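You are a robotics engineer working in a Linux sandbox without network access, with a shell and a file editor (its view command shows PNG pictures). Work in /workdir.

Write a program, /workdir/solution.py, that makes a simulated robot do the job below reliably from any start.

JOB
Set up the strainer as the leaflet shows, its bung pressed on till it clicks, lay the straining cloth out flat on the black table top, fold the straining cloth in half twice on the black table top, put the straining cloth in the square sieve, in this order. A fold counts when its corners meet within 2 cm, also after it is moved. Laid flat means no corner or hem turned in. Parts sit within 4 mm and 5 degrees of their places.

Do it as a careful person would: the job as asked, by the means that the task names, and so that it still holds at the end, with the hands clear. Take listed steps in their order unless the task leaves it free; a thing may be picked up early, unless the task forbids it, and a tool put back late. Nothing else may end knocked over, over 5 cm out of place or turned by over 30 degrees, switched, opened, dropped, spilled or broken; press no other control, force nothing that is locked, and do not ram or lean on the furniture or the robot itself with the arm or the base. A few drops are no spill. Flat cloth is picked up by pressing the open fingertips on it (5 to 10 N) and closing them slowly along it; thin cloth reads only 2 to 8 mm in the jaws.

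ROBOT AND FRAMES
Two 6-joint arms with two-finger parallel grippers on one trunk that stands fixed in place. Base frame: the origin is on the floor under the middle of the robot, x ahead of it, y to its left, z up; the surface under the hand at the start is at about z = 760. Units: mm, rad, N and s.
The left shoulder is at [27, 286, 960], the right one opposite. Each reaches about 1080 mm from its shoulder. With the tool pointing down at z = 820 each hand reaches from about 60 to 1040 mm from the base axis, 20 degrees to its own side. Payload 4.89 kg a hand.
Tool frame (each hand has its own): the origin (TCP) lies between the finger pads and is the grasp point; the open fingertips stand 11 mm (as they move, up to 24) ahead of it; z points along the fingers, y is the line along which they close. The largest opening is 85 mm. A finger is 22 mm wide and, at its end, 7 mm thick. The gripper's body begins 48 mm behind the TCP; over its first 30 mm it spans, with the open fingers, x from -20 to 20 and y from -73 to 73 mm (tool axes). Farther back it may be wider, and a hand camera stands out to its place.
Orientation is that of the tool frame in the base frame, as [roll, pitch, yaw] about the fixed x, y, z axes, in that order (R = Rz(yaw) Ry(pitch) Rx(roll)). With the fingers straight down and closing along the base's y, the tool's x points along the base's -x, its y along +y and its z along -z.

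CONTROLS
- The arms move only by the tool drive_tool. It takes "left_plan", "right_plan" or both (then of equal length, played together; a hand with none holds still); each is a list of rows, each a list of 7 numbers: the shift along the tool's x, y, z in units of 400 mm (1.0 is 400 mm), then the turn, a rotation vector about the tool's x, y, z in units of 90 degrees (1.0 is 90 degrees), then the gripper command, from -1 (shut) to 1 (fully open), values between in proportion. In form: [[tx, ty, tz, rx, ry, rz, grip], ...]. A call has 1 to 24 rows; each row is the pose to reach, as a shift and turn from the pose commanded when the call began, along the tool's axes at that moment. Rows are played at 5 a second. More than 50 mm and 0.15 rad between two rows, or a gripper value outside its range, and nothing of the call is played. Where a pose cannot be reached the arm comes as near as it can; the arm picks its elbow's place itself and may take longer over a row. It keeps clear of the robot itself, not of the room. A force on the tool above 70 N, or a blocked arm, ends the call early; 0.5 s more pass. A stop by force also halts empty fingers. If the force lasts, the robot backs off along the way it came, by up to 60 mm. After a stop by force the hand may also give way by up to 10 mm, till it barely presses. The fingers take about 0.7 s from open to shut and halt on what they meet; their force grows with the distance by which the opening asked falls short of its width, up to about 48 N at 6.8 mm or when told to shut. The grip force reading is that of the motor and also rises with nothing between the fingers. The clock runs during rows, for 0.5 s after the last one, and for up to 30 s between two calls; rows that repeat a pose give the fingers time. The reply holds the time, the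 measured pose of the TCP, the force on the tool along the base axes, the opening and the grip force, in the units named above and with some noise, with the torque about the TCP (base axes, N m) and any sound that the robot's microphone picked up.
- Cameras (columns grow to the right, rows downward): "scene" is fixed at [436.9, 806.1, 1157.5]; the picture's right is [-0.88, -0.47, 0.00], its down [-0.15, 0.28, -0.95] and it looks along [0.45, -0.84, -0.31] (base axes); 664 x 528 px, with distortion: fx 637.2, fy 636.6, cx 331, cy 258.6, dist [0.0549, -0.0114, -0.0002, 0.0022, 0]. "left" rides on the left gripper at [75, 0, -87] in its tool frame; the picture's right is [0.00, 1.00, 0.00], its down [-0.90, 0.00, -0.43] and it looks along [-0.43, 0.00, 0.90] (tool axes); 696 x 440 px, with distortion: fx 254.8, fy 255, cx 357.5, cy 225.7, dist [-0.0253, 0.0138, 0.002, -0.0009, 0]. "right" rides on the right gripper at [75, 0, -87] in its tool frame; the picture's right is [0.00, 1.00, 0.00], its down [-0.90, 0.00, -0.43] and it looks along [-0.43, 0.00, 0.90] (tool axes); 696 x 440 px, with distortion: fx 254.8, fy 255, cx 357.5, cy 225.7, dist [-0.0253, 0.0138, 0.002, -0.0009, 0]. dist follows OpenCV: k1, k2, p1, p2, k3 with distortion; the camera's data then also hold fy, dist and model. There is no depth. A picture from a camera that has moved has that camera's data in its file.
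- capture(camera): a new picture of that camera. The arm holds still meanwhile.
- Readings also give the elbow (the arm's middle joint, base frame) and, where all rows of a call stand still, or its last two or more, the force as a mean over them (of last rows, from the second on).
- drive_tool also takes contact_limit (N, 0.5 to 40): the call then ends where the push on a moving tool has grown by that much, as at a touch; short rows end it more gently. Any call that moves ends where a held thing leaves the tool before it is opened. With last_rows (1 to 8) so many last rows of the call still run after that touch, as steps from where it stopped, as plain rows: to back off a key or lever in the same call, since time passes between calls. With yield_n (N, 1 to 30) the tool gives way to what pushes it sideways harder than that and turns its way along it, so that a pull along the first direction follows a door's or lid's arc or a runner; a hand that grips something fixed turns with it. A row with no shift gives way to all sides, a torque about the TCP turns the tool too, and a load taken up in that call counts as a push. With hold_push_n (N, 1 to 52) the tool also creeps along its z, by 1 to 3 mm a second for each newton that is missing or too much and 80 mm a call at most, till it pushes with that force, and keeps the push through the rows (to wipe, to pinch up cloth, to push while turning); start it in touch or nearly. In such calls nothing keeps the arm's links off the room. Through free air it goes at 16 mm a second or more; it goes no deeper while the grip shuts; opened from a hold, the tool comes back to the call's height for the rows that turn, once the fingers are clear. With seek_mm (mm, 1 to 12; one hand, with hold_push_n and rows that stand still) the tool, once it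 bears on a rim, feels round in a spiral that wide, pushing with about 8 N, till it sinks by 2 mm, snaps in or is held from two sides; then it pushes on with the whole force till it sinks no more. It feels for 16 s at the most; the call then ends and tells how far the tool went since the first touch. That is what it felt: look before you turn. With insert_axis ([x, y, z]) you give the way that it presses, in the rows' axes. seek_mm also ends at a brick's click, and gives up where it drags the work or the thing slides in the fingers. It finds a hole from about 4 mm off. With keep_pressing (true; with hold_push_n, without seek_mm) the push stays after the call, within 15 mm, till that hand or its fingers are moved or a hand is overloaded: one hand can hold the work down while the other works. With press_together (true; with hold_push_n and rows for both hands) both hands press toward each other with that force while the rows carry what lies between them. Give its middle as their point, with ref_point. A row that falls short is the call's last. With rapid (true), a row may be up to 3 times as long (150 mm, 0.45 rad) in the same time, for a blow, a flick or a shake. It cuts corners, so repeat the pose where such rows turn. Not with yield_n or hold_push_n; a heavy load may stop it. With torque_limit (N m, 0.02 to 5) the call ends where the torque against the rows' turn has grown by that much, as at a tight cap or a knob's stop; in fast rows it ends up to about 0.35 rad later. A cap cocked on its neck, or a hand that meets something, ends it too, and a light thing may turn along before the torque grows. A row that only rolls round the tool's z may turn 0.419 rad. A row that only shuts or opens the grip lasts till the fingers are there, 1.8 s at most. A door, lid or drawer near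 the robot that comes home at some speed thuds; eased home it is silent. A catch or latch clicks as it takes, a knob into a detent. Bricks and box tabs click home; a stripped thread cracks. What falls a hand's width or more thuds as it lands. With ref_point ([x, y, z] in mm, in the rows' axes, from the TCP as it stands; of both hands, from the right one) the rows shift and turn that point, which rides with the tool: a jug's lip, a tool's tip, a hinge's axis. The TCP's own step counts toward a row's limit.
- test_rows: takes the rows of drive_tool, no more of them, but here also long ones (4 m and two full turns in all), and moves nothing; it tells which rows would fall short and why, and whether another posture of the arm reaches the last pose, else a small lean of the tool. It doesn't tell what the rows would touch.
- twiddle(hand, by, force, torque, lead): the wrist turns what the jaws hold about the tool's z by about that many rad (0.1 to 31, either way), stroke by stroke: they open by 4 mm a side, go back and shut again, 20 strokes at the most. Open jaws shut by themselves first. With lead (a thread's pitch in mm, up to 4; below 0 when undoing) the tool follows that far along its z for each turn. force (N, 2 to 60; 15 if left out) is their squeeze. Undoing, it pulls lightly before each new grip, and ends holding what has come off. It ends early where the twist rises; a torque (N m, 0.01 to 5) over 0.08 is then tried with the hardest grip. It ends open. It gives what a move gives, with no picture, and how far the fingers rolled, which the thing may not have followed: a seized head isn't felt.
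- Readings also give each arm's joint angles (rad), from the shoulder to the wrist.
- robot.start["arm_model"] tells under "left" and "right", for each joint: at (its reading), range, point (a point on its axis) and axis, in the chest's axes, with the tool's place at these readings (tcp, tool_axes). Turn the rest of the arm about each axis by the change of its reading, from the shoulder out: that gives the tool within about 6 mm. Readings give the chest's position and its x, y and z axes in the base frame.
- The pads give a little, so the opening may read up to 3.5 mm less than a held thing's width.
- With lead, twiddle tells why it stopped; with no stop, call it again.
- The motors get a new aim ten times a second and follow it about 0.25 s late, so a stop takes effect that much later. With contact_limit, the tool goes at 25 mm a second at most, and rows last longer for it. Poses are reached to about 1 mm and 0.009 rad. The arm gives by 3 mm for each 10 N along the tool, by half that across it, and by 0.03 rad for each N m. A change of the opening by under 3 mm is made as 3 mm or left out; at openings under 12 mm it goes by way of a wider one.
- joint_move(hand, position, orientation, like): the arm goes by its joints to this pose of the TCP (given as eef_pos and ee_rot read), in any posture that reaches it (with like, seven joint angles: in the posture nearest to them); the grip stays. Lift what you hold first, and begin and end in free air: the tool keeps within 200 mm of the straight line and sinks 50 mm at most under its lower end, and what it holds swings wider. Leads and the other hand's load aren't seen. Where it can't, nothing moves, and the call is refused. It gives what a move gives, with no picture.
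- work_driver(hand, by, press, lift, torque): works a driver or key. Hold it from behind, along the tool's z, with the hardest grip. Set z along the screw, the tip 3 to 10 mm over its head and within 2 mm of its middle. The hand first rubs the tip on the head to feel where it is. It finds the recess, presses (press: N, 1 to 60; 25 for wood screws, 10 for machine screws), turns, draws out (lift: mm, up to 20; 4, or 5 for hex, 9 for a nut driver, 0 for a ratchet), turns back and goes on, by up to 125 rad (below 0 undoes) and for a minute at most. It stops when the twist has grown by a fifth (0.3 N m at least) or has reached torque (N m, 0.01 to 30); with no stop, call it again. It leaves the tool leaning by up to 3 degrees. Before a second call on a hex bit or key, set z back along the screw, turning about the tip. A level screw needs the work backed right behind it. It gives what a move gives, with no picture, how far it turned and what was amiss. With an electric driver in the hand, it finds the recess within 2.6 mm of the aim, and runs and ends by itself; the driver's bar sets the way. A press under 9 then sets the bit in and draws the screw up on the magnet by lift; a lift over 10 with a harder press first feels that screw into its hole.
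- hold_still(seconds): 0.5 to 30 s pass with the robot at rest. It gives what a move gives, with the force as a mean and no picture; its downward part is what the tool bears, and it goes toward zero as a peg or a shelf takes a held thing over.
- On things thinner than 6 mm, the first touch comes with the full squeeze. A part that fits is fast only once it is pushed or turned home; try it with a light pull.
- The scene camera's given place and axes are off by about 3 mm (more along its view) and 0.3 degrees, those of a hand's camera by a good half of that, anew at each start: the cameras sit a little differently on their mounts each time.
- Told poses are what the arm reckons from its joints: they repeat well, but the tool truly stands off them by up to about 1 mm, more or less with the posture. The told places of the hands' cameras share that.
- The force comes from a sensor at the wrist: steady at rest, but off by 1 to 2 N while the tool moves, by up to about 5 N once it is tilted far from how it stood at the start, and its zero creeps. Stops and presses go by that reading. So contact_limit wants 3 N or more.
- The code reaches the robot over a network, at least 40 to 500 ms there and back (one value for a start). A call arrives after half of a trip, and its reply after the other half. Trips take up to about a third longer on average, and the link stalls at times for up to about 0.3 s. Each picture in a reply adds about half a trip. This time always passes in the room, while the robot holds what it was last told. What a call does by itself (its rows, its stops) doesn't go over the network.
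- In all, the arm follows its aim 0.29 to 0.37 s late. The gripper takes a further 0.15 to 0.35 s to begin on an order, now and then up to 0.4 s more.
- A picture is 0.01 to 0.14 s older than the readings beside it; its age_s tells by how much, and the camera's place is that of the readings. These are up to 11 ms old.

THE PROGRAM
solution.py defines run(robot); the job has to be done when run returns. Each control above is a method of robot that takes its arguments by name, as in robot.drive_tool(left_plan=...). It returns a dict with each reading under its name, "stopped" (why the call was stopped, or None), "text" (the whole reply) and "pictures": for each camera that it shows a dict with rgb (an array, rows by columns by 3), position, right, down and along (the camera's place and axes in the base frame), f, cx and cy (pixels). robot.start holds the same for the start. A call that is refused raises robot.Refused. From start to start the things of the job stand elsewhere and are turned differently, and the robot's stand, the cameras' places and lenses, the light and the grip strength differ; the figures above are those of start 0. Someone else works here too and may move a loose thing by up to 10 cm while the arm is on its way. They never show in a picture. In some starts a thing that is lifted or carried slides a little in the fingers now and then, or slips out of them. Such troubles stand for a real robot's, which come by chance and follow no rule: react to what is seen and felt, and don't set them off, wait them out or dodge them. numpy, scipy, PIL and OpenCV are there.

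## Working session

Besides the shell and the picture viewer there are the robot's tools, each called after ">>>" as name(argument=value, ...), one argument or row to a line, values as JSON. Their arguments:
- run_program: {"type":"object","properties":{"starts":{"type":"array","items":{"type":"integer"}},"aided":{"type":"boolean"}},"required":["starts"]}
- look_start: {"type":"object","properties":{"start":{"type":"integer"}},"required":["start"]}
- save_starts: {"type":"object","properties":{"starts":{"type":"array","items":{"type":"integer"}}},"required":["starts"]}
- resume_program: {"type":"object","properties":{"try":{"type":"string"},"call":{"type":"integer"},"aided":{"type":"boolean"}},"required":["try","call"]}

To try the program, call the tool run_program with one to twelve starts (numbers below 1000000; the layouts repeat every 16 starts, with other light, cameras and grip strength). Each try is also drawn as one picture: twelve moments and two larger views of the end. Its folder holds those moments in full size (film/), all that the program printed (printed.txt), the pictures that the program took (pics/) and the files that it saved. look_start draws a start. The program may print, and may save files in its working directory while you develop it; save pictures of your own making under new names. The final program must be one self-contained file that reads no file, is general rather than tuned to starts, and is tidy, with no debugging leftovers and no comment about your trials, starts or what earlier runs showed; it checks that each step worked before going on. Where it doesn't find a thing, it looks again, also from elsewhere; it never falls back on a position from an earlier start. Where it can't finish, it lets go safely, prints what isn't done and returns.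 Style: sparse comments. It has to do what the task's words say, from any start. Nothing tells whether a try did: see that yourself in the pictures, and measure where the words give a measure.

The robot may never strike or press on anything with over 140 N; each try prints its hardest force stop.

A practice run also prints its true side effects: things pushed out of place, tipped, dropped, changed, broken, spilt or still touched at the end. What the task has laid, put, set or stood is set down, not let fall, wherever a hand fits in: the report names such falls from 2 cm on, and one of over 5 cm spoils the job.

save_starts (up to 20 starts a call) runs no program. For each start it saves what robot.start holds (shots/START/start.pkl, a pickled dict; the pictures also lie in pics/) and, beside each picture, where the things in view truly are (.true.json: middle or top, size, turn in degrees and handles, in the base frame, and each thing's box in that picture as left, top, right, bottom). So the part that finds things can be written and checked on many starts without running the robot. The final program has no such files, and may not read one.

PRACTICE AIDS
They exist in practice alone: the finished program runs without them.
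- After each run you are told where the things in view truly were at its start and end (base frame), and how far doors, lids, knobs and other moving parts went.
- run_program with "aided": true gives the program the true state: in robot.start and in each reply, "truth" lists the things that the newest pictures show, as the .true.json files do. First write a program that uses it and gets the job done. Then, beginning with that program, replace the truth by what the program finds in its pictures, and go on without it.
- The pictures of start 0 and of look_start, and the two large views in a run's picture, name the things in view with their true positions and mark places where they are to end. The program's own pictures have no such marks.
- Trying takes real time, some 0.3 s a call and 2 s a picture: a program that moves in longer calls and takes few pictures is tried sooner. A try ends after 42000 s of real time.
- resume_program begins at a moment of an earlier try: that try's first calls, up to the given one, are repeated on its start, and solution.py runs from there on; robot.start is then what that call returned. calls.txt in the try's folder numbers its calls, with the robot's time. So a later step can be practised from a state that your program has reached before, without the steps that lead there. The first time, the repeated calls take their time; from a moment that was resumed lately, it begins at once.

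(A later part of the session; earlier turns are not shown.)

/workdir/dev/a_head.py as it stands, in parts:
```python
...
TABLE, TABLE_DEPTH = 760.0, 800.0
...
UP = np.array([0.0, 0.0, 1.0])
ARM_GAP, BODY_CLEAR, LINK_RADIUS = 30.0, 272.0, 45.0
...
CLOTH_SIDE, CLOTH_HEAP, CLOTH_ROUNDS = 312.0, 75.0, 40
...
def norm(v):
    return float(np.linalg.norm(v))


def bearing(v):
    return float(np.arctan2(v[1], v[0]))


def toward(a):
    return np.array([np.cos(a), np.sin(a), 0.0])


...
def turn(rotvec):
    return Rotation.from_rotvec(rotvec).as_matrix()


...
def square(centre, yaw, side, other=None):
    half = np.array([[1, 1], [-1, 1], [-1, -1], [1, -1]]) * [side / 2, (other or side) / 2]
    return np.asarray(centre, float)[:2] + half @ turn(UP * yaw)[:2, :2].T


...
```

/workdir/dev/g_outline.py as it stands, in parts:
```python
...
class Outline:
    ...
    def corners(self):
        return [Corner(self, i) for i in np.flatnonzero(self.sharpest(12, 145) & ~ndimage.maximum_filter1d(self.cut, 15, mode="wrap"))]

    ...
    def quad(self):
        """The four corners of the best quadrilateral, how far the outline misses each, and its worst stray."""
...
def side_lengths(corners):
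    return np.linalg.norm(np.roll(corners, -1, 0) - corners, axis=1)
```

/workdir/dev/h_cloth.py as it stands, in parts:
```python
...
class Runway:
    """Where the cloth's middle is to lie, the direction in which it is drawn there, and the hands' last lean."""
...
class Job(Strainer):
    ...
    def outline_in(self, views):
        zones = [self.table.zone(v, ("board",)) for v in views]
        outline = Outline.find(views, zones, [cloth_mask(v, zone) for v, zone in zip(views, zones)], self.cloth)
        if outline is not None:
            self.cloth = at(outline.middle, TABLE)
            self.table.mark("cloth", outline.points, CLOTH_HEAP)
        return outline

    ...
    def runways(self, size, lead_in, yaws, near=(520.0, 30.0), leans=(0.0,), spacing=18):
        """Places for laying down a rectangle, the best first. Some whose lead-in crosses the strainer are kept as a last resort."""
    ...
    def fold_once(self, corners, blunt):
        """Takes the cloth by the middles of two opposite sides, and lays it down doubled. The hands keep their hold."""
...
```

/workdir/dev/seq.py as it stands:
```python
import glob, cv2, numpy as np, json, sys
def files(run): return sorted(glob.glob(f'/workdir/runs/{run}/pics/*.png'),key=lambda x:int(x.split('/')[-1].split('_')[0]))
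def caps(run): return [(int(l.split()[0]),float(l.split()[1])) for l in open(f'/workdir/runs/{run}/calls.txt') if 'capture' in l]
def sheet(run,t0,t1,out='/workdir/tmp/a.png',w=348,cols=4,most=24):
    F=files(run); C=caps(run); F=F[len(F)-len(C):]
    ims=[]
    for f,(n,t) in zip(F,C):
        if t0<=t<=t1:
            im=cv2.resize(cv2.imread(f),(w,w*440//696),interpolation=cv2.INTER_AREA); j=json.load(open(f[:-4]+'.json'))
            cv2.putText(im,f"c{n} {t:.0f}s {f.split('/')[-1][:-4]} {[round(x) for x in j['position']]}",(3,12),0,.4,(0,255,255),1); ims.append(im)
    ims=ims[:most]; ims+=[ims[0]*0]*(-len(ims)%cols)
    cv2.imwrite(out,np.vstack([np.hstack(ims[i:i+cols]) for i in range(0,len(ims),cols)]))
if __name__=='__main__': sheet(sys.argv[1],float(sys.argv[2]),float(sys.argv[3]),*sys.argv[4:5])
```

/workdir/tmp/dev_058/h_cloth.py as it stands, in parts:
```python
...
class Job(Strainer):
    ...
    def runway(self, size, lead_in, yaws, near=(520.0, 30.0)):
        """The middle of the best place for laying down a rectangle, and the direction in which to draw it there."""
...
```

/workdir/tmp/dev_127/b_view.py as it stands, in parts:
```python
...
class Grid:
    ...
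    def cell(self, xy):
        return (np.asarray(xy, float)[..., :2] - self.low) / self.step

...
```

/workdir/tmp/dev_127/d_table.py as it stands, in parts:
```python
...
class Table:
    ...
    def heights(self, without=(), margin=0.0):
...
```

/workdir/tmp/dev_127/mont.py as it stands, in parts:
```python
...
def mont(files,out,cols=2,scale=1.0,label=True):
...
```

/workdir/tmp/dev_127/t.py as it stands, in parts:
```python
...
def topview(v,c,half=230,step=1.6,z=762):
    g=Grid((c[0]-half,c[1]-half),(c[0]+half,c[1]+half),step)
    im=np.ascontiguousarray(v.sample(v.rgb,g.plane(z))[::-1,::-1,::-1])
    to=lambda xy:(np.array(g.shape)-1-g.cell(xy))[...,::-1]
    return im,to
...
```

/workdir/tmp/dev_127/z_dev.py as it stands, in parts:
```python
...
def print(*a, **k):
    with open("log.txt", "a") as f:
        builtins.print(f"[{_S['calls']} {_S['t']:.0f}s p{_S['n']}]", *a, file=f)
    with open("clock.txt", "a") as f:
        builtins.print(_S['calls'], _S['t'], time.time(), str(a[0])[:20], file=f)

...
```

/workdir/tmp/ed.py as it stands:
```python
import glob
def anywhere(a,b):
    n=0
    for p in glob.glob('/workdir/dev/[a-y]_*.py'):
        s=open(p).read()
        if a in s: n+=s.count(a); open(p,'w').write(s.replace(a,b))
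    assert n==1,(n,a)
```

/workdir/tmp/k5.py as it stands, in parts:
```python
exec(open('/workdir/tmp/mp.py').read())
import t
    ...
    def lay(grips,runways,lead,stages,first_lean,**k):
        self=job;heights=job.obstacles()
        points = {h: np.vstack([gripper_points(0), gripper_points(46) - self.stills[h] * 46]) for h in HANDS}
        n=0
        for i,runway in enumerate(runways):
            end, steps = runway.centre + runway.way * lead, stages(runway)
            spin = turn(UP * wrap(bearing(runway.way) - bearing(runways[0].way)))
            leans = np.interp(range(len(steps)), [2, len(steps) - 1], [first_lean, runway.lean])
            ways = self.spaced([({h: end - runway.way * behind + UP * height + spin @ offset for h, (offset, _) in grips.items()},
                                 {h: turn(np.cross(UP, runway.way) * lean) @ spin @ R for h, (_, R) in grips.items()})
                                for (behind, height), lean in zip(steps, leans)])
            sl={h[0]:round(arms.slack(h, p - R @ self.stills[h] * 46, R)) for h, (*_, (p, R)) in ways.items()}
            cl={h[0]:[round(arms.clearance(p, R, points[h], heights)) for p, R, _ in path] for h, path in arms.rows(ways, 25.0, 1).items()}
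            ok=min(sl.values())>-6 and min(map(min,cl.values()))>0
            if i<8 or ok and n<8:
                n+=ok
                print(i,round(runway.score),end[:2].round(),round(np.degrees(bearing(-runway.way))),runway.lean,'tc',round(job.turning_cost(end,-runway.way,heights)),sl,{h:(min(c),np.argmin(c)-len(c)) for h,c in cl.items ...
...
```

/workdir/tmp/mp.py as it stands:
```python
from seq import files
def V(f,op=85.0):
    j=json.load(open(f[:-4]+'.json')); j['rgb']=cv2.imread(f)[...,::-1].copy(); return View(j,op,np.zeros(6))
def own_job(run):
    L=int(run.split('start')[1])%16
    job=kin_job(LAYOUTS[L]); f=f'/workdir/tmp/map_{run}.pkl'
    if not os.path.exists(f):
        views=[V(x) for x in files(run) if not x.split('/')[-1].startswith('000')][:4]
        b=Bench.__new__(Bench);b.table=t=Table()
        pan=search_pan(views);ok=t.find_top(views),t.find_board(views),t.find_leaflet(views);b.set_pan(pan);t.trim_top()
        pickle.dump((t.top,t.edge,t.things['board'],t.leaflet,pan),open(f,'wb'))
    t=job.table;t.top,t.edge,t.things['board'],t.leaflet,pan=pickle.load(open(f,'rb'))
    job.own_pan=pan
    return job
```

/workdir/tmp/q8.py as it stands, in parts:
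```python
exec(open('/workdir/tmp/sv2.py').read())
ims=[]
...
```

View /workdir/tmp/a.png

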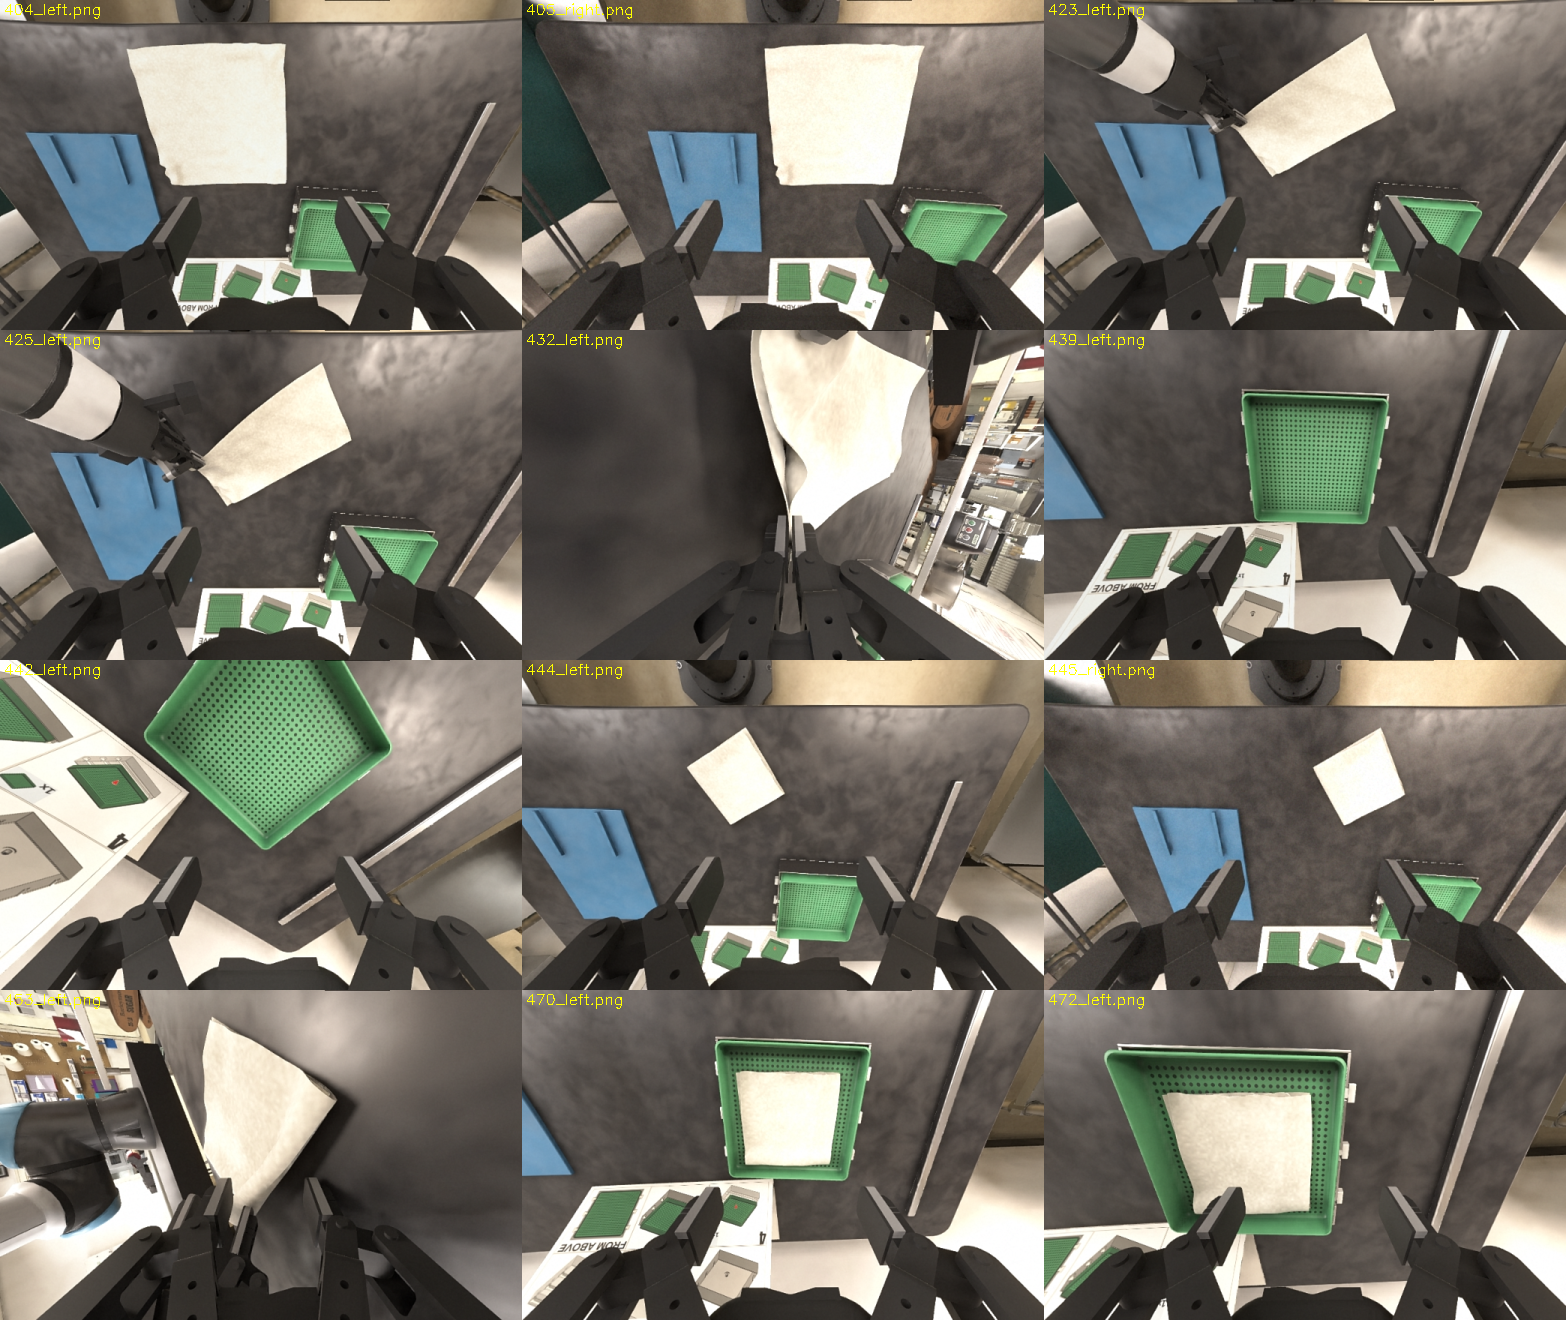

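```bash
cd /workdir && cat > tmp/fl.py <<'E'
exec(open('/workdir/tmp/mp.py').read())
exec(open('/workdir/tmp/sv2.py').read())
from scipy.spatial.distance import pdist
G={c[0]:pdist(c[3]).max() for c in cases}
print({k:round(v) for k,v in G.items()})
ims=[]
for run in sorted(glob.glob('/workdir/runs/129_*')+glob.glob('/workdir/runs/131_*')):
    run=run.split('/')[-1];s=run.split('start')[1]
    if s in('1010','1012','1018','1023'): continue
    F=[f for f in files(run) if not f.split('/')[-1].startswith('000')]
    job=own_job(run)
    for i in range(len(F)-1,0,-1):
        if F[i].endswith('right.png') and F[i-1].endswith('left.png'):
            vs=[V(F[i-1]),V(F[i])]
            job.cloth=np.array([520.,30,TABLE]);o=job.outline_in(vs)
            if o is not None and o.area/312**2>0.9: break
    c,b,st=o.quad()
    tips=np.array([o.points[np.argmin(np.linalg.norm(o.points-q,axis=1))] for q in c])
    (cx,cy),(w,h),a=cv2.minAreaRect(o.points.astype(np.float32))
    # ideal square by sides' middles
    def res(k):
        d=(o.points-k[:2])@turn(UP*k[2])[:2,:2]; return np.abs(d).max(1)-k[3]
    k=least_squares(res,[cx,cy,np.radians(a),156],loss='cauchy',f_scale=1.5).x
    sq=square(k[:2],k[2],2*k[3]); miss=np.array([np.linalg.norm(o.points-q,axis=1).min() for q in sq])
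    cs=o.corners()
    print(s,'gap',round(G.get(s+'s',G.get(s,0))),'sides',side_lengths(c).round(),'blunt',b.round(1),'stray',round(st,1),'miss',np.sort(miss).round(1),round(2*k[3]),'rough',sorted(round(x.rough,3) for x in cs)[-2:])
    im,to=topview(vs[0],o.middle,185,1.25);cv2.polylines(im,[to(sq).astype(np.int32)],True,(0,0,255),1);cv2.putText(im,f"{s} gap {G.get(s+'s',G.get(s,0)):.0f}",(100,140),0,.6,(255,0,0),2);ims.append(im)
mont(ims,'/workdir/tmp/a.png',5,1)
E
dev/py < tmp/fl.py 2>&1 | tail -24 | cut -c1-400
```

```text
{'1008': 11, '1009': 22, '1011': 26, '1013': 7, '1014': 21, '1015': 13, '1016': 7, '1017': 19, '1019': 19, '115s': 42, '115c': 42, '116s': 65, '116c': 65, '117s': 20, '117c': 20, '118s': 10, '118c': 10, '39s': 14, '39c': 14, '40s': 62, '40c': 62, '48s': 12, '48c': 12, '128s': 26, '129s': 83, '132s': 19, '135s': 18, '139s': 71, '141s': 13, '143s': 9, '1020s': 11, '1020c': 11, '1021s': 12, '1021c': 
1008 gap 11 sides [315. 317. 315. 315.] blunt [2.2 1.9 2.2 2. ] stray 6.9 miss [0.2 0.9 1.  3.6] 313 rough [np.float32(0.024), np.float32(0.028)]
1009 gap 22 sides [314. 313. 313. 309.] blunt [3.  3.5 3.6 1.8] stray 4.6 miss [0.1 0.5 1.9 4.2] 309 rough [np.float32(0.012), np.float32(0.014)]
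1011 gap 26 sides [321. 315. 310. 314.] blunt [2.7 6.9 2.9 2.9] stray 6.2 miss [1.1 2.8 3.9 4.1] 309 rough [np.float32(0.022), np.float32(0.022)]
1013 gap 7 sides [311. 310. 305. 308.] blunt [2.1 6.3 4.2 1.8] stray 6.5 miss [2.1 3.4 5.6 8.1] 310 rough [np.float32(0.032), np.float32(0.05)]
1014 gap 21 sides [309. 309. 301. 307.] blunt [2.  4.6 2.5 4. ] stray 6.5 miss [3.9 4.5 6.  7.1] 308 rough [np.float32(0.032), np.float32(0.041)]
1015 gap 13 sides [313. 316. 315. 316.] blunt [2.2 3.  3.7 1.7] stray 4.8 miss [0.4 1.6 1.6 1.6] 313 rough [np.float32(0.029), np.float32(0.032)]
1016 gap 7 sides [317. 315. 314. 313.] blunt [2.5 4.8 3.  3.2] stray 5.3 miss [0.3 1.  1.8 3.9] 311 rough [np.float32(0.027), np.float32(0.034)]
1017 gap 19 sides [306. 306. 312. 307.] blunt [2.5 4.4 6.2 3.7] stray 7.0 miss [2.8 4.3 5.6 9.4] 309 rough [np.float32(0.039), np.float32(0.046)]
1019 gap 19 sides [318. 318. 316. 317.] blunt [1.4 3.3 5.9 2.9] stray 4.3 miss [1.1 2.1 2.7 6.3] 314 rough [np.float32(0.022), np.float32(0.049)]
1020 gap 11 sides [307. 309. 307. 316.] blunt [5.3 7.6 7.6 2.4] stray 8.8 miss [ 3.1  5.   7.7 13.2] 312 rough [np.float32(0.018), np.float32(0.041)]
1021 gap 12 sides [314. 315. 320. 314.] blunt [9.3 4.4 7.8 4.4] stray 9.8 miss [ 0.4  1.2  3.6 11.9] 313 rough [np.float32(0.029), np.float32(0.053)]
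1022 gap 12 sides [313. 315. 319. 313.] blunt [3.8 2.9 4.7 2.8] stray 5.5 miss [0.1 2.5 3.8 5.5] 314 rough [np.float32(0.018), np.float32(0.029)]
1025 gap 12 sides [310. 304. 308. 317.] blunt [2.1 3.6 3.5 2.2] stray 5.5 miss [0.7 5.4 5.7 8.8] 312 rough [np.float32(0.034), np.float32(0.038)]
1026 gap 12 sides [317. 314. 310. 314.] blunt [4.2 4.  4.4 4.5] stray 7.8 miss [1.3 1.9 8.  8.6] 312 rough [np.float32(0.033), np.float32(0.052)]
1027 gap 13 sides [316. 313. 311. 315.] blunt [2.9 3.  4.2 3.1] stray 5.5 miss [1.1 1.5 1.6 3. ] 311 rough [np.float32(0.012), np.float32(0.018)]
1028 gap 4 sides [315. 301. 317. 313.] blunt [0.4 2.7 4.8 2.5] stray 10.5 miss [0.3 0.7 1.5 6.1] 308 rough [np.float32(0.026), np.float32(0.039)]
1030 gap 22 sides [310. 307. 313. 311.] blunt [3.3 4.7 5.3 0.5] stray 8.1 miss [ 0.6  3.9  7.5 13.6] 313 rough [np.float32(0.021), np.float32(0.152)]
1033 gap 15 sides [314. 319. 314. 320.] blunt [3.  1.  5.6 5.1] stray 5.8 miss [0.1 0.4 0.8 6.6] 314 rough [np.float32(0.026), np.float32(0.028)]
1034 gap 9 sides [306. 306. 300. 310.] blunt [1.4 7.4 2.6 3.4] stray 7.6 miss [ 1.1  3.   7.4 11.7] 307 rough [np.float32(0.046), np.float32(0.087)]
1035 gap 4 sides [312. 313. 319. 315.] blunt [3.4 4.1 4.7 1.4] stray 8.3 miss [0.5 0.8 4.5 7.3] 314 rough [np.float32(0.02), np.float32(0.024)]
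```

View /workdir/tmp/a.png

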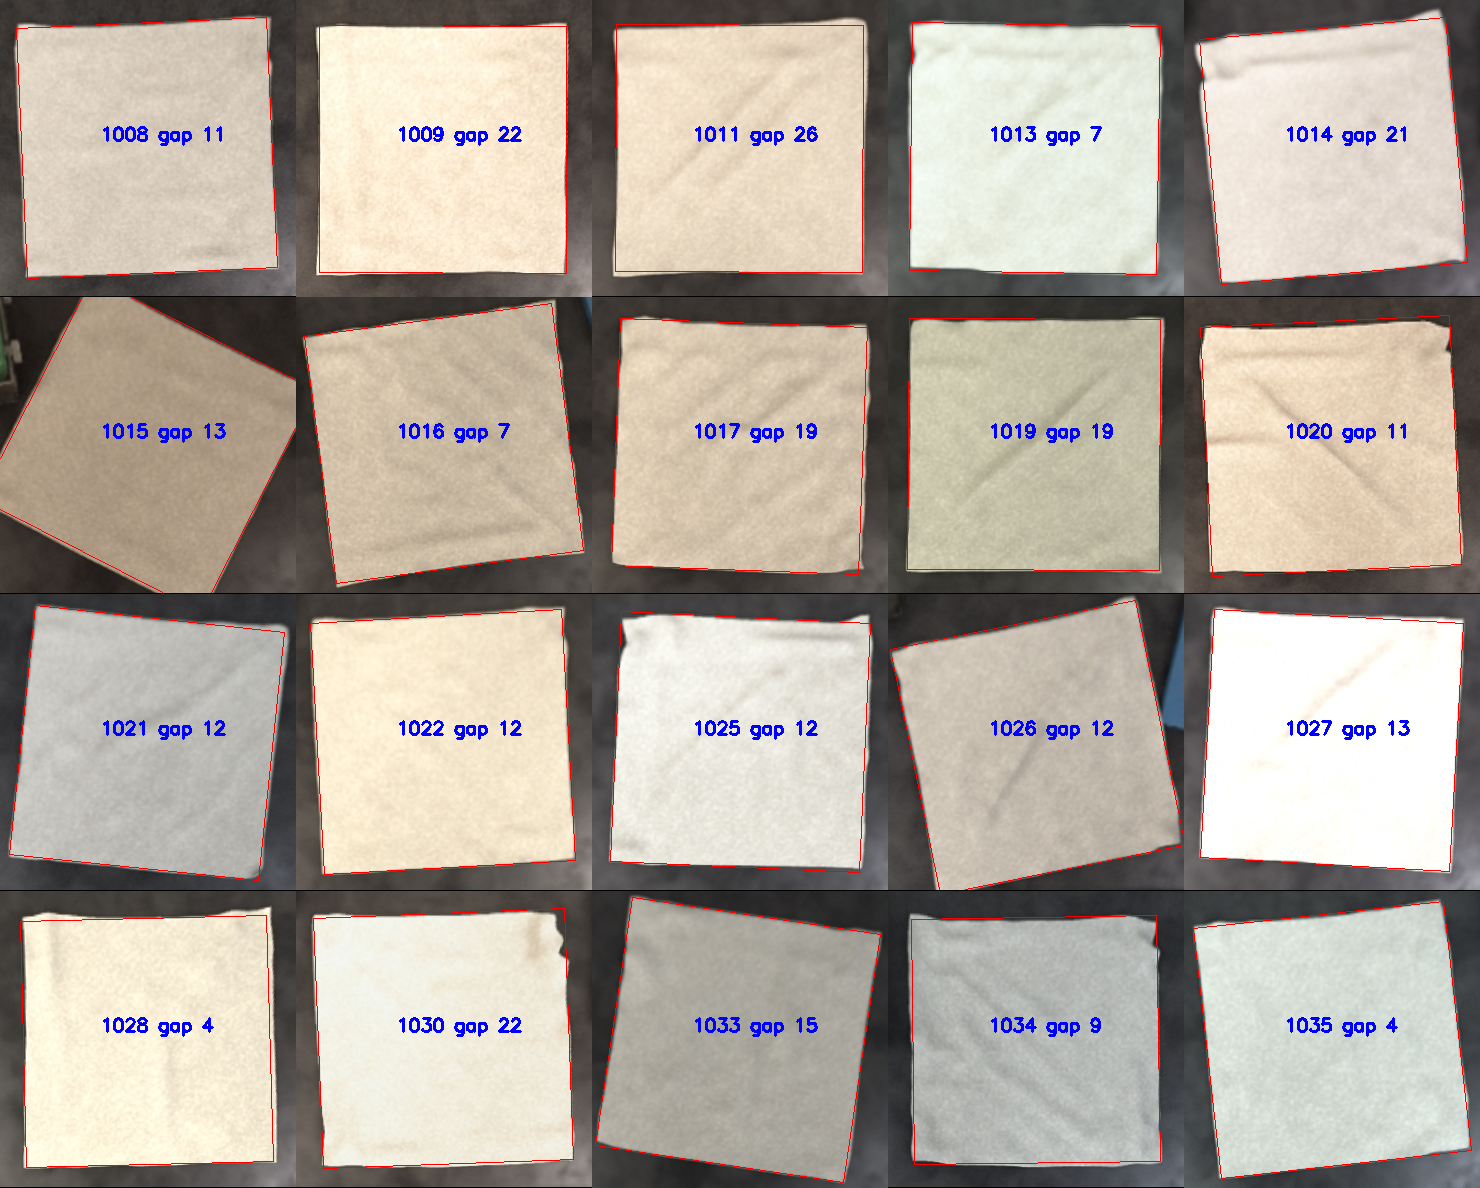

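```bash
cd /workdir && python3 - <<'E'
exec(open('/workdir/tmp/ed.py').read())
anywhere('''        """Whether the outline is the cloth's full square. Each near miss makes the test a little less strict."""''','''        """Whether the outline is the cloth's full square, with no pleat at a corner. Near misses make the test a little less strict."""''')
anywhere('''                and abs(outline.area / CLOTH_SIDE ** 2 - 1.015) < 0.04 and outline.cut.mean() < 0.15)''','''                and abs(outline.area / CLOTH_SIDE ** 2 - 1.015) < 0.04 and outline.cut.mean() < 0.15
                and all(corner.rough < 0.105 + 0.005 * leeway for corner in outline.corners()))''')
E
cat > tmp/k6.py <<'E'
exec(open('/workdir/tmp/mp.py').read())
import t
t.log=lambda *a:print('   ',*a) if a[0]=='lay' else None
runs=sorted(glob.glob('/workdir/runs/129_*')+glob.glob('/workdir/runs/131_*'),key=lambda d:int(d.split('start')[1])%16)
for run in runs[int(os.environ['P'])::2]:
    run=run.split('/')[-1]
    job=own_job(run);arms=job.arms;job.span=272
    r=job.runways((312,312),80,np.pi+np.radians([0,8,-8,16,-16,25,-25]))[0]
    print(int(run.split('start')[1])%16,run,end='')
    try: job.fold_once(square(r.centre,bearing(r.way),312),np.zeros(4))
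    except Mishap as e: print('FAIL',e)
E
for P in 0 1; do (P=$P OMP_NUM_THREADS=1 dev/py < tmp/k6.py > tmp/k6_$P.txt 2>&1) & done; wait; cat tmp/k6_?.txt | sort -n | cut -c1-200
```

```text
0 129_start1008    lay [428.  46.] [-1.  0.] 1 0 0.7
1 129_start1009    lay [483. 110.] [-0.98 -0.17] 1 3 0.7
1 131_start1025    lay [477. 107.] [-0.98 -0.17] 1 3 0.7
2 129_start1010    lay [356. -14.] [-1.  0.] 1 0 0.55
2 131_start1026    lay [356. -14.] [-1.  0.] 1 0 0.55
3 129_start1011    lay [438.  46.] [-1.  0.] 1 0 0.7
3 131_start1027    lay [438.  46.] [-1.  0.] 1 0 0.7
4 129_start1012    lay [432.  59.] [-0.98 -0.17] 1 1 0.7
4 131_start1028    lay [429.  59.] [-0.98 -0.17] 1 1 0.7
5 129_start1013    lay [426.  49.] [-1.  0.] 1 0 0.7
6 129_start1014    lay [383.  71.] [-0.87 -0.5 ] 1 13 0.7
6 131_start1030    lay [380.  65.] [-0.87 -0.5 ] 1 16 0.7
7 129_start1015    lay [330.  18.] [-0.94 -0.34] 1 18 0.7
8 129_start1016    lay [384.  57.] [-0.94 -0.34] 1 0 0.7
9 129_start1017    lay [420.  37.] [-1.  0.] 1 0 0.7
9 131_start1033    lay [420.  37.] [-1.  0.] 1 0 0.7
10 129_start1018    lay [392.  -2.] [-1.  0.] 1 0 0.7
10 131_start1034    lay [392.  -2.] [-1.  0.] 1 6 0.7
11 129_start1019    lay [414.  32.] [-0.98 -0.17] 1 0 0.7
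11 131_start1035    lay [414.  32.] [-0.98 -0.17] 1 0 0.7
12 131_start1020    lay [465.  95.] [-0.98 -0.17] 1 2 0.7
13 131_start1021    lay [420.  37.] [-1.  0.] 1 0 0.7
14 131_start1022    lay [428.   7.] [-1.  0.] 1 0 0.7
15 131_start1023    lay [420. 123.] [-0.94 -0.34] 1 138 0.25
```

```bash
cd /workdir && cat > tmp/k7.py <<'E'
exec(open('/workdir/tmp/mp.py').read())
job=own_job('131_start1023');g=job.table.grid
H=job.table.heights(("cloth",),0);ims=[]
for end,yaw in (((386,107),30),((420,123),20),((416,125),30),((449,104),30)):
    im=np.zeros(g.shape+(3,),np.uint8); im[job.table.top]=50; im[H>TABLE]=(120,80,40); im[H>TABLE+40]=(60,160,60)
    def poly(P,col): cv2.polylines(im,[np.array([g.cell(p)[::-1] for p in P],np.int32)],True,col,1)
    a=toward(np.radians(yaw))[:2];c=end+a*63.5
    poly(square(c,np.radians(yaw),156,312),(0,255,255)); poly(square(c+a*154,np.radians(yaw),150,312),(0,0,255))
    im=np.ascontiguousarray(im[::-1,::-1]); ys,xs=np.nonzero(job.table.top[::-1,::-1]); im=im[ys.min():ys.max()+10,xs.min():xs.max()]
    ims.append(cv2.resize(im,None,fx=2,fy=2))
mont(ims,'/workdir/tmp/a.png',2,1)
print(job.arms.base,BODY_CLEAR)
E
dev/py < tmp/k7.py; grep -n "def slack" -A16 dev/e_arms.py; grep -a -E "^(lay|ACT|half|STATE (fold1|off)|the )" runs/127_start143/printed.txt | cut -c1-220 | head -30
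```

```text
{'left': array([ 59.9, 419.9, 959.9]), 'right': array([  59.9, -420.1,  959.9])} 272.0
58:    def slack(self, hand, p, R):
59-        """How many mm, roughly, the pose lies within the arm's reach; below 0 if outside."""
60-        wrist = p - 242 * R[:, 2] - self.base[hand]
61-        azimuth = self.azimuth(hand, p, R)
62-        out, across = toward(azimuth), toward(azimuth + np.pi / 2)
63-        elbow_side = wrist - 100 * unit(np.cross(R[:, 2], across))
64-        span = np.hypot(elbow_side @ out, elbow_side[2])
65-        twist = abs(wrap(heading_of(R) - azimuth))
66-        shoulder = self.base[OTHER[hand]] - self.base[hand] + [37, 133 if hand == "left" else -133, 0]
67-        trunk = min(norm(wrist[:2]) - BODY_CLEAR, norm((wrist - shoulder)[:2]) - 150, wrist[0] - 50)
68-        return min(803 - span, span - 200, trunk, 400 * (2.9 - twist))
69-
70-    def balls(self, hand, p, R):
71-        """The hand, wrist and forearm as balls: x, y, z and radius."""
72-        azimuth = self.azimuth(hand, p, R)
73-        out, across = toward(azimuth), toward(azimuth + np.pi / 2)
74-        wrist = p - 242 * R[:, 2]
```

View /workdir/tmp/a.png

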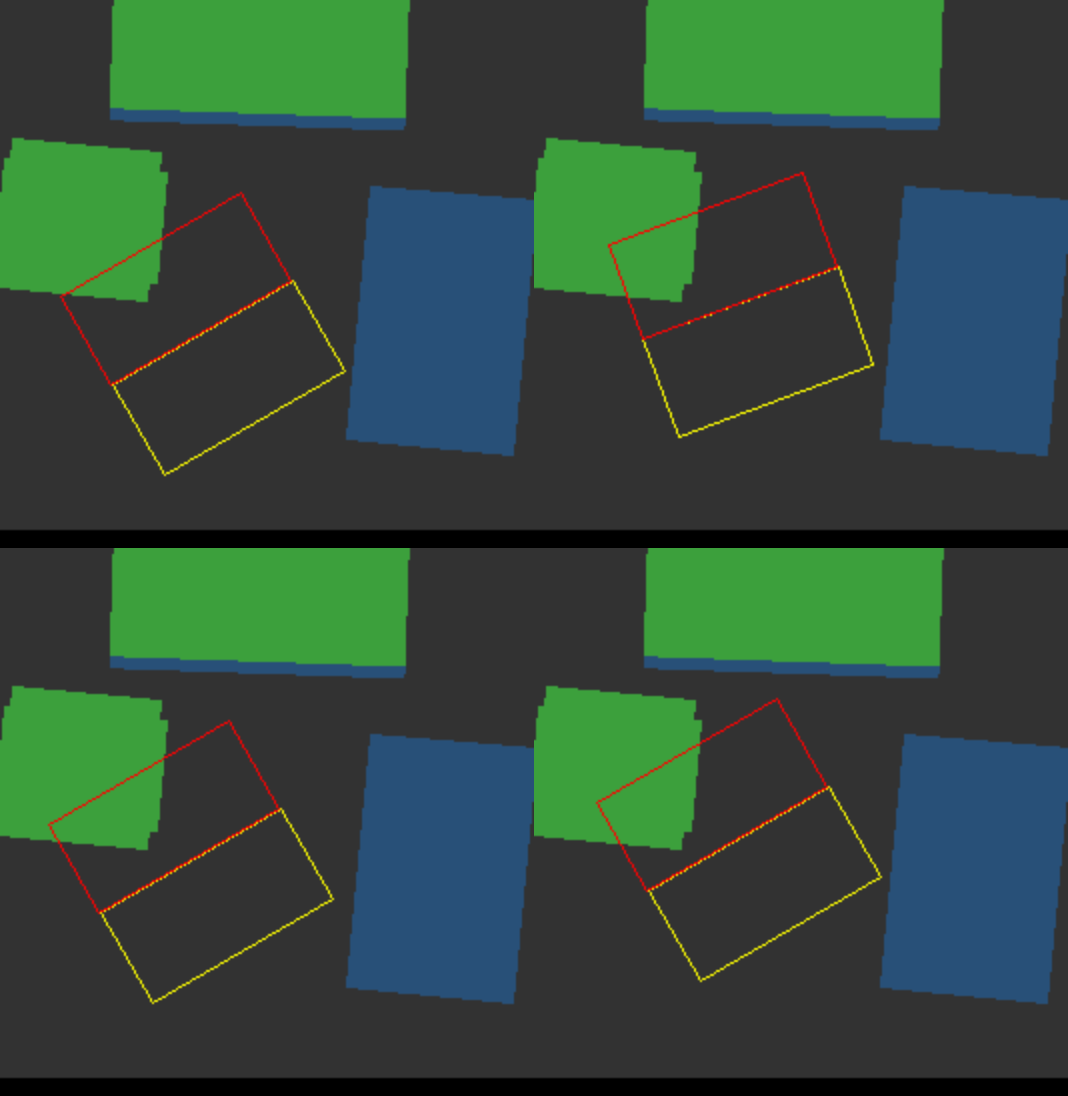

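```bash
cd /workdir && python3 - <<'E'
exec(open('/workdir/tmp/ed.py').read())
anywhere('''        runways.sort(key=lambda runway: -runway.score)
        best = runways[0]
''','''        runways.sort(key=lambda runway: -runway.score)
        runways += [Runway(r.score - 4 * x, r.centre + [x, 0, 0], r.way, r.lean) for r in runways[:8] for x in (7, 14, 21)]
        best = runways[0]
''')
E
sed -i 's/for i,runway in enumerate(runways):/for i,runway in enumerate(sorted(runways,key=lambda r:-r.score)):/' tmp/k5.py; R="131_start1023 127_start143" dev/py < tmp/k5.py | grep -E "OK|start"; ls runs | grep -E "^126" | tr '\n' ' '; grep -a -E "^(lay|ACT|half|STATE (fold1|off)|the )" runs/126_start143/printed.txt | cut -c1-200 | head -40
```

```text
131_start1023 [676.1  358.43   1.48] [678.   352.     1.54]
7 -223 [399. 104.] 30 0.25 tc 22 {'l': -3, 'r': 201} {'l': (22, np.int64(-1)), 'r': (22, np.int64(-1))} OK
11 -251 [406. 104.] 30 0.25 tc 22 {'l': 2, 'r': 206} {'l': (22, np.int64(-1)), 'r': (22, np.int64(-1))} OK
16 -279 [413. 104.] 30 0.25 tc 16 {'l': 7, 'r': 211} {'l': (22, np.int64(-1)), 'r': (22, np.int64(-1))} OK
20 -286 [420. 123.] 20 0.25 tc 10 {'l': -2, 'r': 213} {'l': (22, np.int64(-1)), 'r': (22, np.int64(-1))} OK
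26 -311 [423. 125.] 30 0.25 tc 16 {'l': -1, 'r': 233} {'l': (22, np.int64(-1)), 'r': (22, np.int64(-1))} OK
27 -315 [452. 104.] 30 0.55 tc 8 {'l': 17, 'r': 176} {'l': (16, np.int64(-1)), 'r': (7, np.int64(-1))} OK
28 -318 [449. 104.] 30 0.4 tc 8 {'l': 22, 'r': 202} {'l': (19, np.int64(-1)), 'r': (16, np.int64(-1))} OK
30 -325 [443. 110.] 30 0.25 tc 8 {'l': 26, 'r': 237} {'l': (22, np.int64(-1)), 'r': (22, np.int64(-1))} OK
127_start143 [676.1  358.43   1.48] [678.  354.    1.5]
7 -223 [399. 104.] 30 0.25 tc 22 {'l': -3, 'r': 201} {'l': (22, np.int64(-1)), 'r': (22, np.int64(-1))} OK
11 -251 [406. 104.] 30 0.25 tc 22 {'l': 2, 'r': 206} {'l': (22, np.int64(-1)), 'r': (22, np.int64(-1))} OK
16 -279 [413. 104.] 30 0.25 tc 16 {'l': 7, 'r': 211} {'l': (22, np.int64(-1)), 'r': (22, np.int64(-1))} OK
19 -286 [420. 123.] 20 0.25 tc 10 {'l': -2, 'r': 213} {'l': (22, np.int64(-1)), 'r': (22, np.int64(-1))} OK
26 -311 [423. 125.] 30 0.25 tc 16 {'l': -1, 'r': 233} {'l': (22, np.int64(-1)), 'r': (22, np.int64(-1))} OK
27 -315 [452. 104.] 30 0.55 tc 8 {'l': 17, 'r': 176} {'l': (16, np.int64(-1)), 'r': (7, np.int64(-1))} OK
28 -318 [449. 104.] 30 0.4 tc 8 {'l': 22, 'r': 202} {'l': (19, np.int64(-1)), 'r': (16, np.int64(-1))} OK
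30 -325 [443. 110.] 30 0.25 tc 8 {'l': 26, 'r': 237} {'l': (22, np.int64(-1)), 'r': (22, np.int64(-1))} OK
126_start113 126_start115 126_start116 126_start117 126_start118 126_start121 126_start39 126_start40 126_start48 126_start58 grep: runs/126_start143/printed.txt: No such file or directory
```

```bash
cd /workdir && sed -n 100,215p dev/e_arms.py; sed -e 's/^for L in range.*/exec(open("\/workdir\/tmp\/mp.py").read())\nfor L in os.environ["R"].split():/' -e 's/job=kin_job(LAYOUTS\[L\])/job=own_job(L)/' tmp/k3.py > tmp/k8.py; R="131_start1023 129_start1015 129_start1016" dev/py < tmp/k8.py | grep -v -E "^(plan|pinched|span|slants|STATE|bare)"
```

```text
        plans = {}
        for hand, path in paths.items():
            p0, R0, rotvec, rows = self.pos(hand), self.rot(hand), np.zeros(3), []
            for p, R, opening in path:
                short = Rotation.from_matrix(R0.T @ R).as_rotvec()
                rotvec = min((short, short - 2 * np.pi * unit(short)), key=lambda v, last=rotvec: norm(v - last))
                rows.append(np.r_[R0.T @ (p - p0) / 400, rotvec / (np.pi / 2), np.clip(opening / 42.5 - 1, -1, 1)].tolist())
            plans[hand + "_plan"] = rows
        return plans

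    def reaches(self, ways):
        """Whether the hands can go through these waypoints together."""
        paths = self.rows(ways, 40.0, 0.16)
        if self.least_gap(paths) < min(ARM_GAP - 6, self.gap({}) - 1):
            return False
        count = max(len(path) for path in paths.values())
        picks = np.unique(np.linspace(0, count - 1, 24).round().astype(int))
        try:
            reply = self.robot.test_rows(**self.plans({h: [path[k] for k in picks] for h, path in paths.items()}))
        except self.robot.Refused:
            return False
        return "fall short" not in reply["text"]

    def play(self, paths, **options):
        """Runs lists of (position, rotation, opening). True if a touch ended them.

        A row that falls short ends its call. If it is only a little short, the next call goes on from there."""
        first, count = 0, max(len(path) for path in paths.values())
        while first < count:
            part = {hand: [path[min(k, len(path) - 1)] for k in range(first, min(first + 24, count))]
                    for hand, path in paths.items()}
            plans = self.plans(part)
            self.trail = self.trail[-11:] + [{hand: [(self.pos(hand), self.rot(hand))] for hand in HANDS}]
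            self.asked.update({hand: rows[-1][2] for hand, rows in part.items()})
            try:
                self.now = self.robot.drive_tool(**plans, **options)
            except self.robot.Refused as refusal:
                self.rest()
                raise Mishap(f"a move was refused: {refusal}")
            self.sounds += " ".join(line for line in self.now["text"].splitlines() if line.startswith("heard"))
            why = self.now["stopped"]
            if why and ("as much as was asked" in why or "seek_mm" in options):
                return True
            if why:
                raise (Slipped if "left the tool" in why else Mishap)(why)
            shorts = re.findall(r"(left|right) hand out of reach\D*(\d+)", self.now["text"])
            for hand, row in shorts:
                if hand in part and norm(self.pos(hand) - part[hand][int(row) - 1][0]) > 10:
                    raise Mishap(f"the {hand} hand can't get there")
            first += int(shorts[0][1]) if shorts else 24
        return False

    def rows(self, ways, step, angle=0.13):
        """Even rows through each hand's waypoints (position, rotation, opening); None keeps a value."""
        paths = {hand: [] for hand in ways}
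        last = {hand: (self.pos(hand), self.rot(hand), self.asked[hand]) for hand in ways}
        for stage in zip(*ways.values()):
            legs, count = {}, 1
            for hand, way in zip(ways, stage):
                p0, R0, _ = last[hand]
                way = (*way, None, None)[:3]
                p, R, opening = (old if new is None else new for old, new in zip(last[hand], way))
                p = np.asarray(p, float)
                a0, a1 = self.azimuth(hand, p0, R0), self.azimuth(hand, p, R)
                swing = wrap(heading_of(R) - a1) - wrap(heading_of(R0) - a0) + wrap(a1 - a0)
                tilt = Rotation.from_matrix(R0.T @ turn(-UP * swing) @ R).as_rotvec()
                legs[hand], last[hand] = (p0, R0, p, swing, tilt, opening), (p, R, opening)
                count = max(count, norm(p - p0) / step, np.hypot(swing, norm(tilt)) / angle)
            count = int(np.ceil(count))
            for hand, (p0, R0, p, swing, tilt, opening) in legs.items():
                paths[hand] += [(p0 + (p - p0) * f, turn(UP * swing * f) @ R0 @ turn(tilt * f), opening)
                                for f in np.arange(1, count + 1) / count]
        return paths

    def move_all(self, ways, step=44.0, **options):
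        return self.play(self.rows(ways, step), **options)

    def move(self, hand, p=None, R=None, opening=None, step=44.0, **options):
        return self.move_all({hand: [(p, R, opening)]}, step, **options)

    def settle(self, hand, p, R):
        for _ in range(3):
            if norm(self.pos(hand) - p) < 0.45 and Rotation.from_matrix(R.T @ self.rot(hand)).magnitude() < 0.0025:
                return
            self.move(hand, p, R)

    def jaws(self, hand, opening):
        self.play({hand: [(self.pos(hand), self.rot(hand), opening)] * 3})

    def route(self, hand, p, R, opening=None, margin=18.0):
        """Waypoints up, across at the least height that clears everything, and down."""
        p0, R0 = self.pos(hand), self.rot(hand)
        opening = self.asked[hand] if opening is None else opening
        points = np.vstack([gripper_points(max(opening, self.width(hand))), self.load[hand]])
        heights = self.table.heights(margin=12)
        level = self.rows({hand: [(at(p, p0[2]), R)]}, 20.0)[hand]
        z = p0[2] + margin - min(self.clearance(q, Q, points, heights) for q, Q, _ in level + [(p0, R0, 0)])
        if z <= min(p0[2], p[2]):
            return [(p0, R0), (p, R, opening), (p,)]
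        return [(at(p0, max(z, p0[2])), R0), (at(p, max(z, p[2])), R, opening), (p,)]

    def travel(self, hand, p, R, opening=None, step=44.0):
        self.give_way(OTHER[hand], p)
        self.move_all({hand: self.route(hand, p, R, opening)}, step)
        if norm(self.pos(hand) - p) > 4:
            self.move(hand, p, R, step=step)
        if norm(self.pos(hand) - p) > 8:
            raise Mishap(f"the {hand} hand doesn't get to its place")

    def home(self, hand):
        return at(self.base[hand] + [380, 40 if hand == "left" else -40, 0], TABLE + 270), down()

    def park(self, hand):
        if norm(self.pos(hand) - self.home(hand)[0]) > 20:
            self.move_all({hand: self.route(hand, *self.home(hand), margin=40)})

lay [399. 104.] [-0.87 -0.5 ] 1 75 0.25
131_start1023 (array([465., -10.]), 0.52, (0.8, 0.7), 0.25) [415. 204.] -0.1 [('fold_once', {'slack': -3}), ('release_crease', {'slack': -4}), ('turn_over', {'gap': 28}), ('put_in_sieve', {'clear': -31})]
lay [351.  35.] [-0.98 -0.17] 1 13 0.4
129_start1015 (array([374., -95.]), 0.17, (0.8, 0.7), 0.4) [400. 123.] 0.17 [('fold_once', {'slack': -3}), ('release_crease', {'slack': -12}), ('put_in_sieve', {'clear': -31})]
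lay [384.  57.] [-0.94 -0.34] 1 0 0.7
129_start1016 (array([430., -67.]), 0.35, (0.8, 0.7), 0.7) [417. 152.] 0.06 [('fold_once', {'slack': -2}), ('release_crease', {'slack': -5}), ('put_in_sieve', {'clear': -31})]
```

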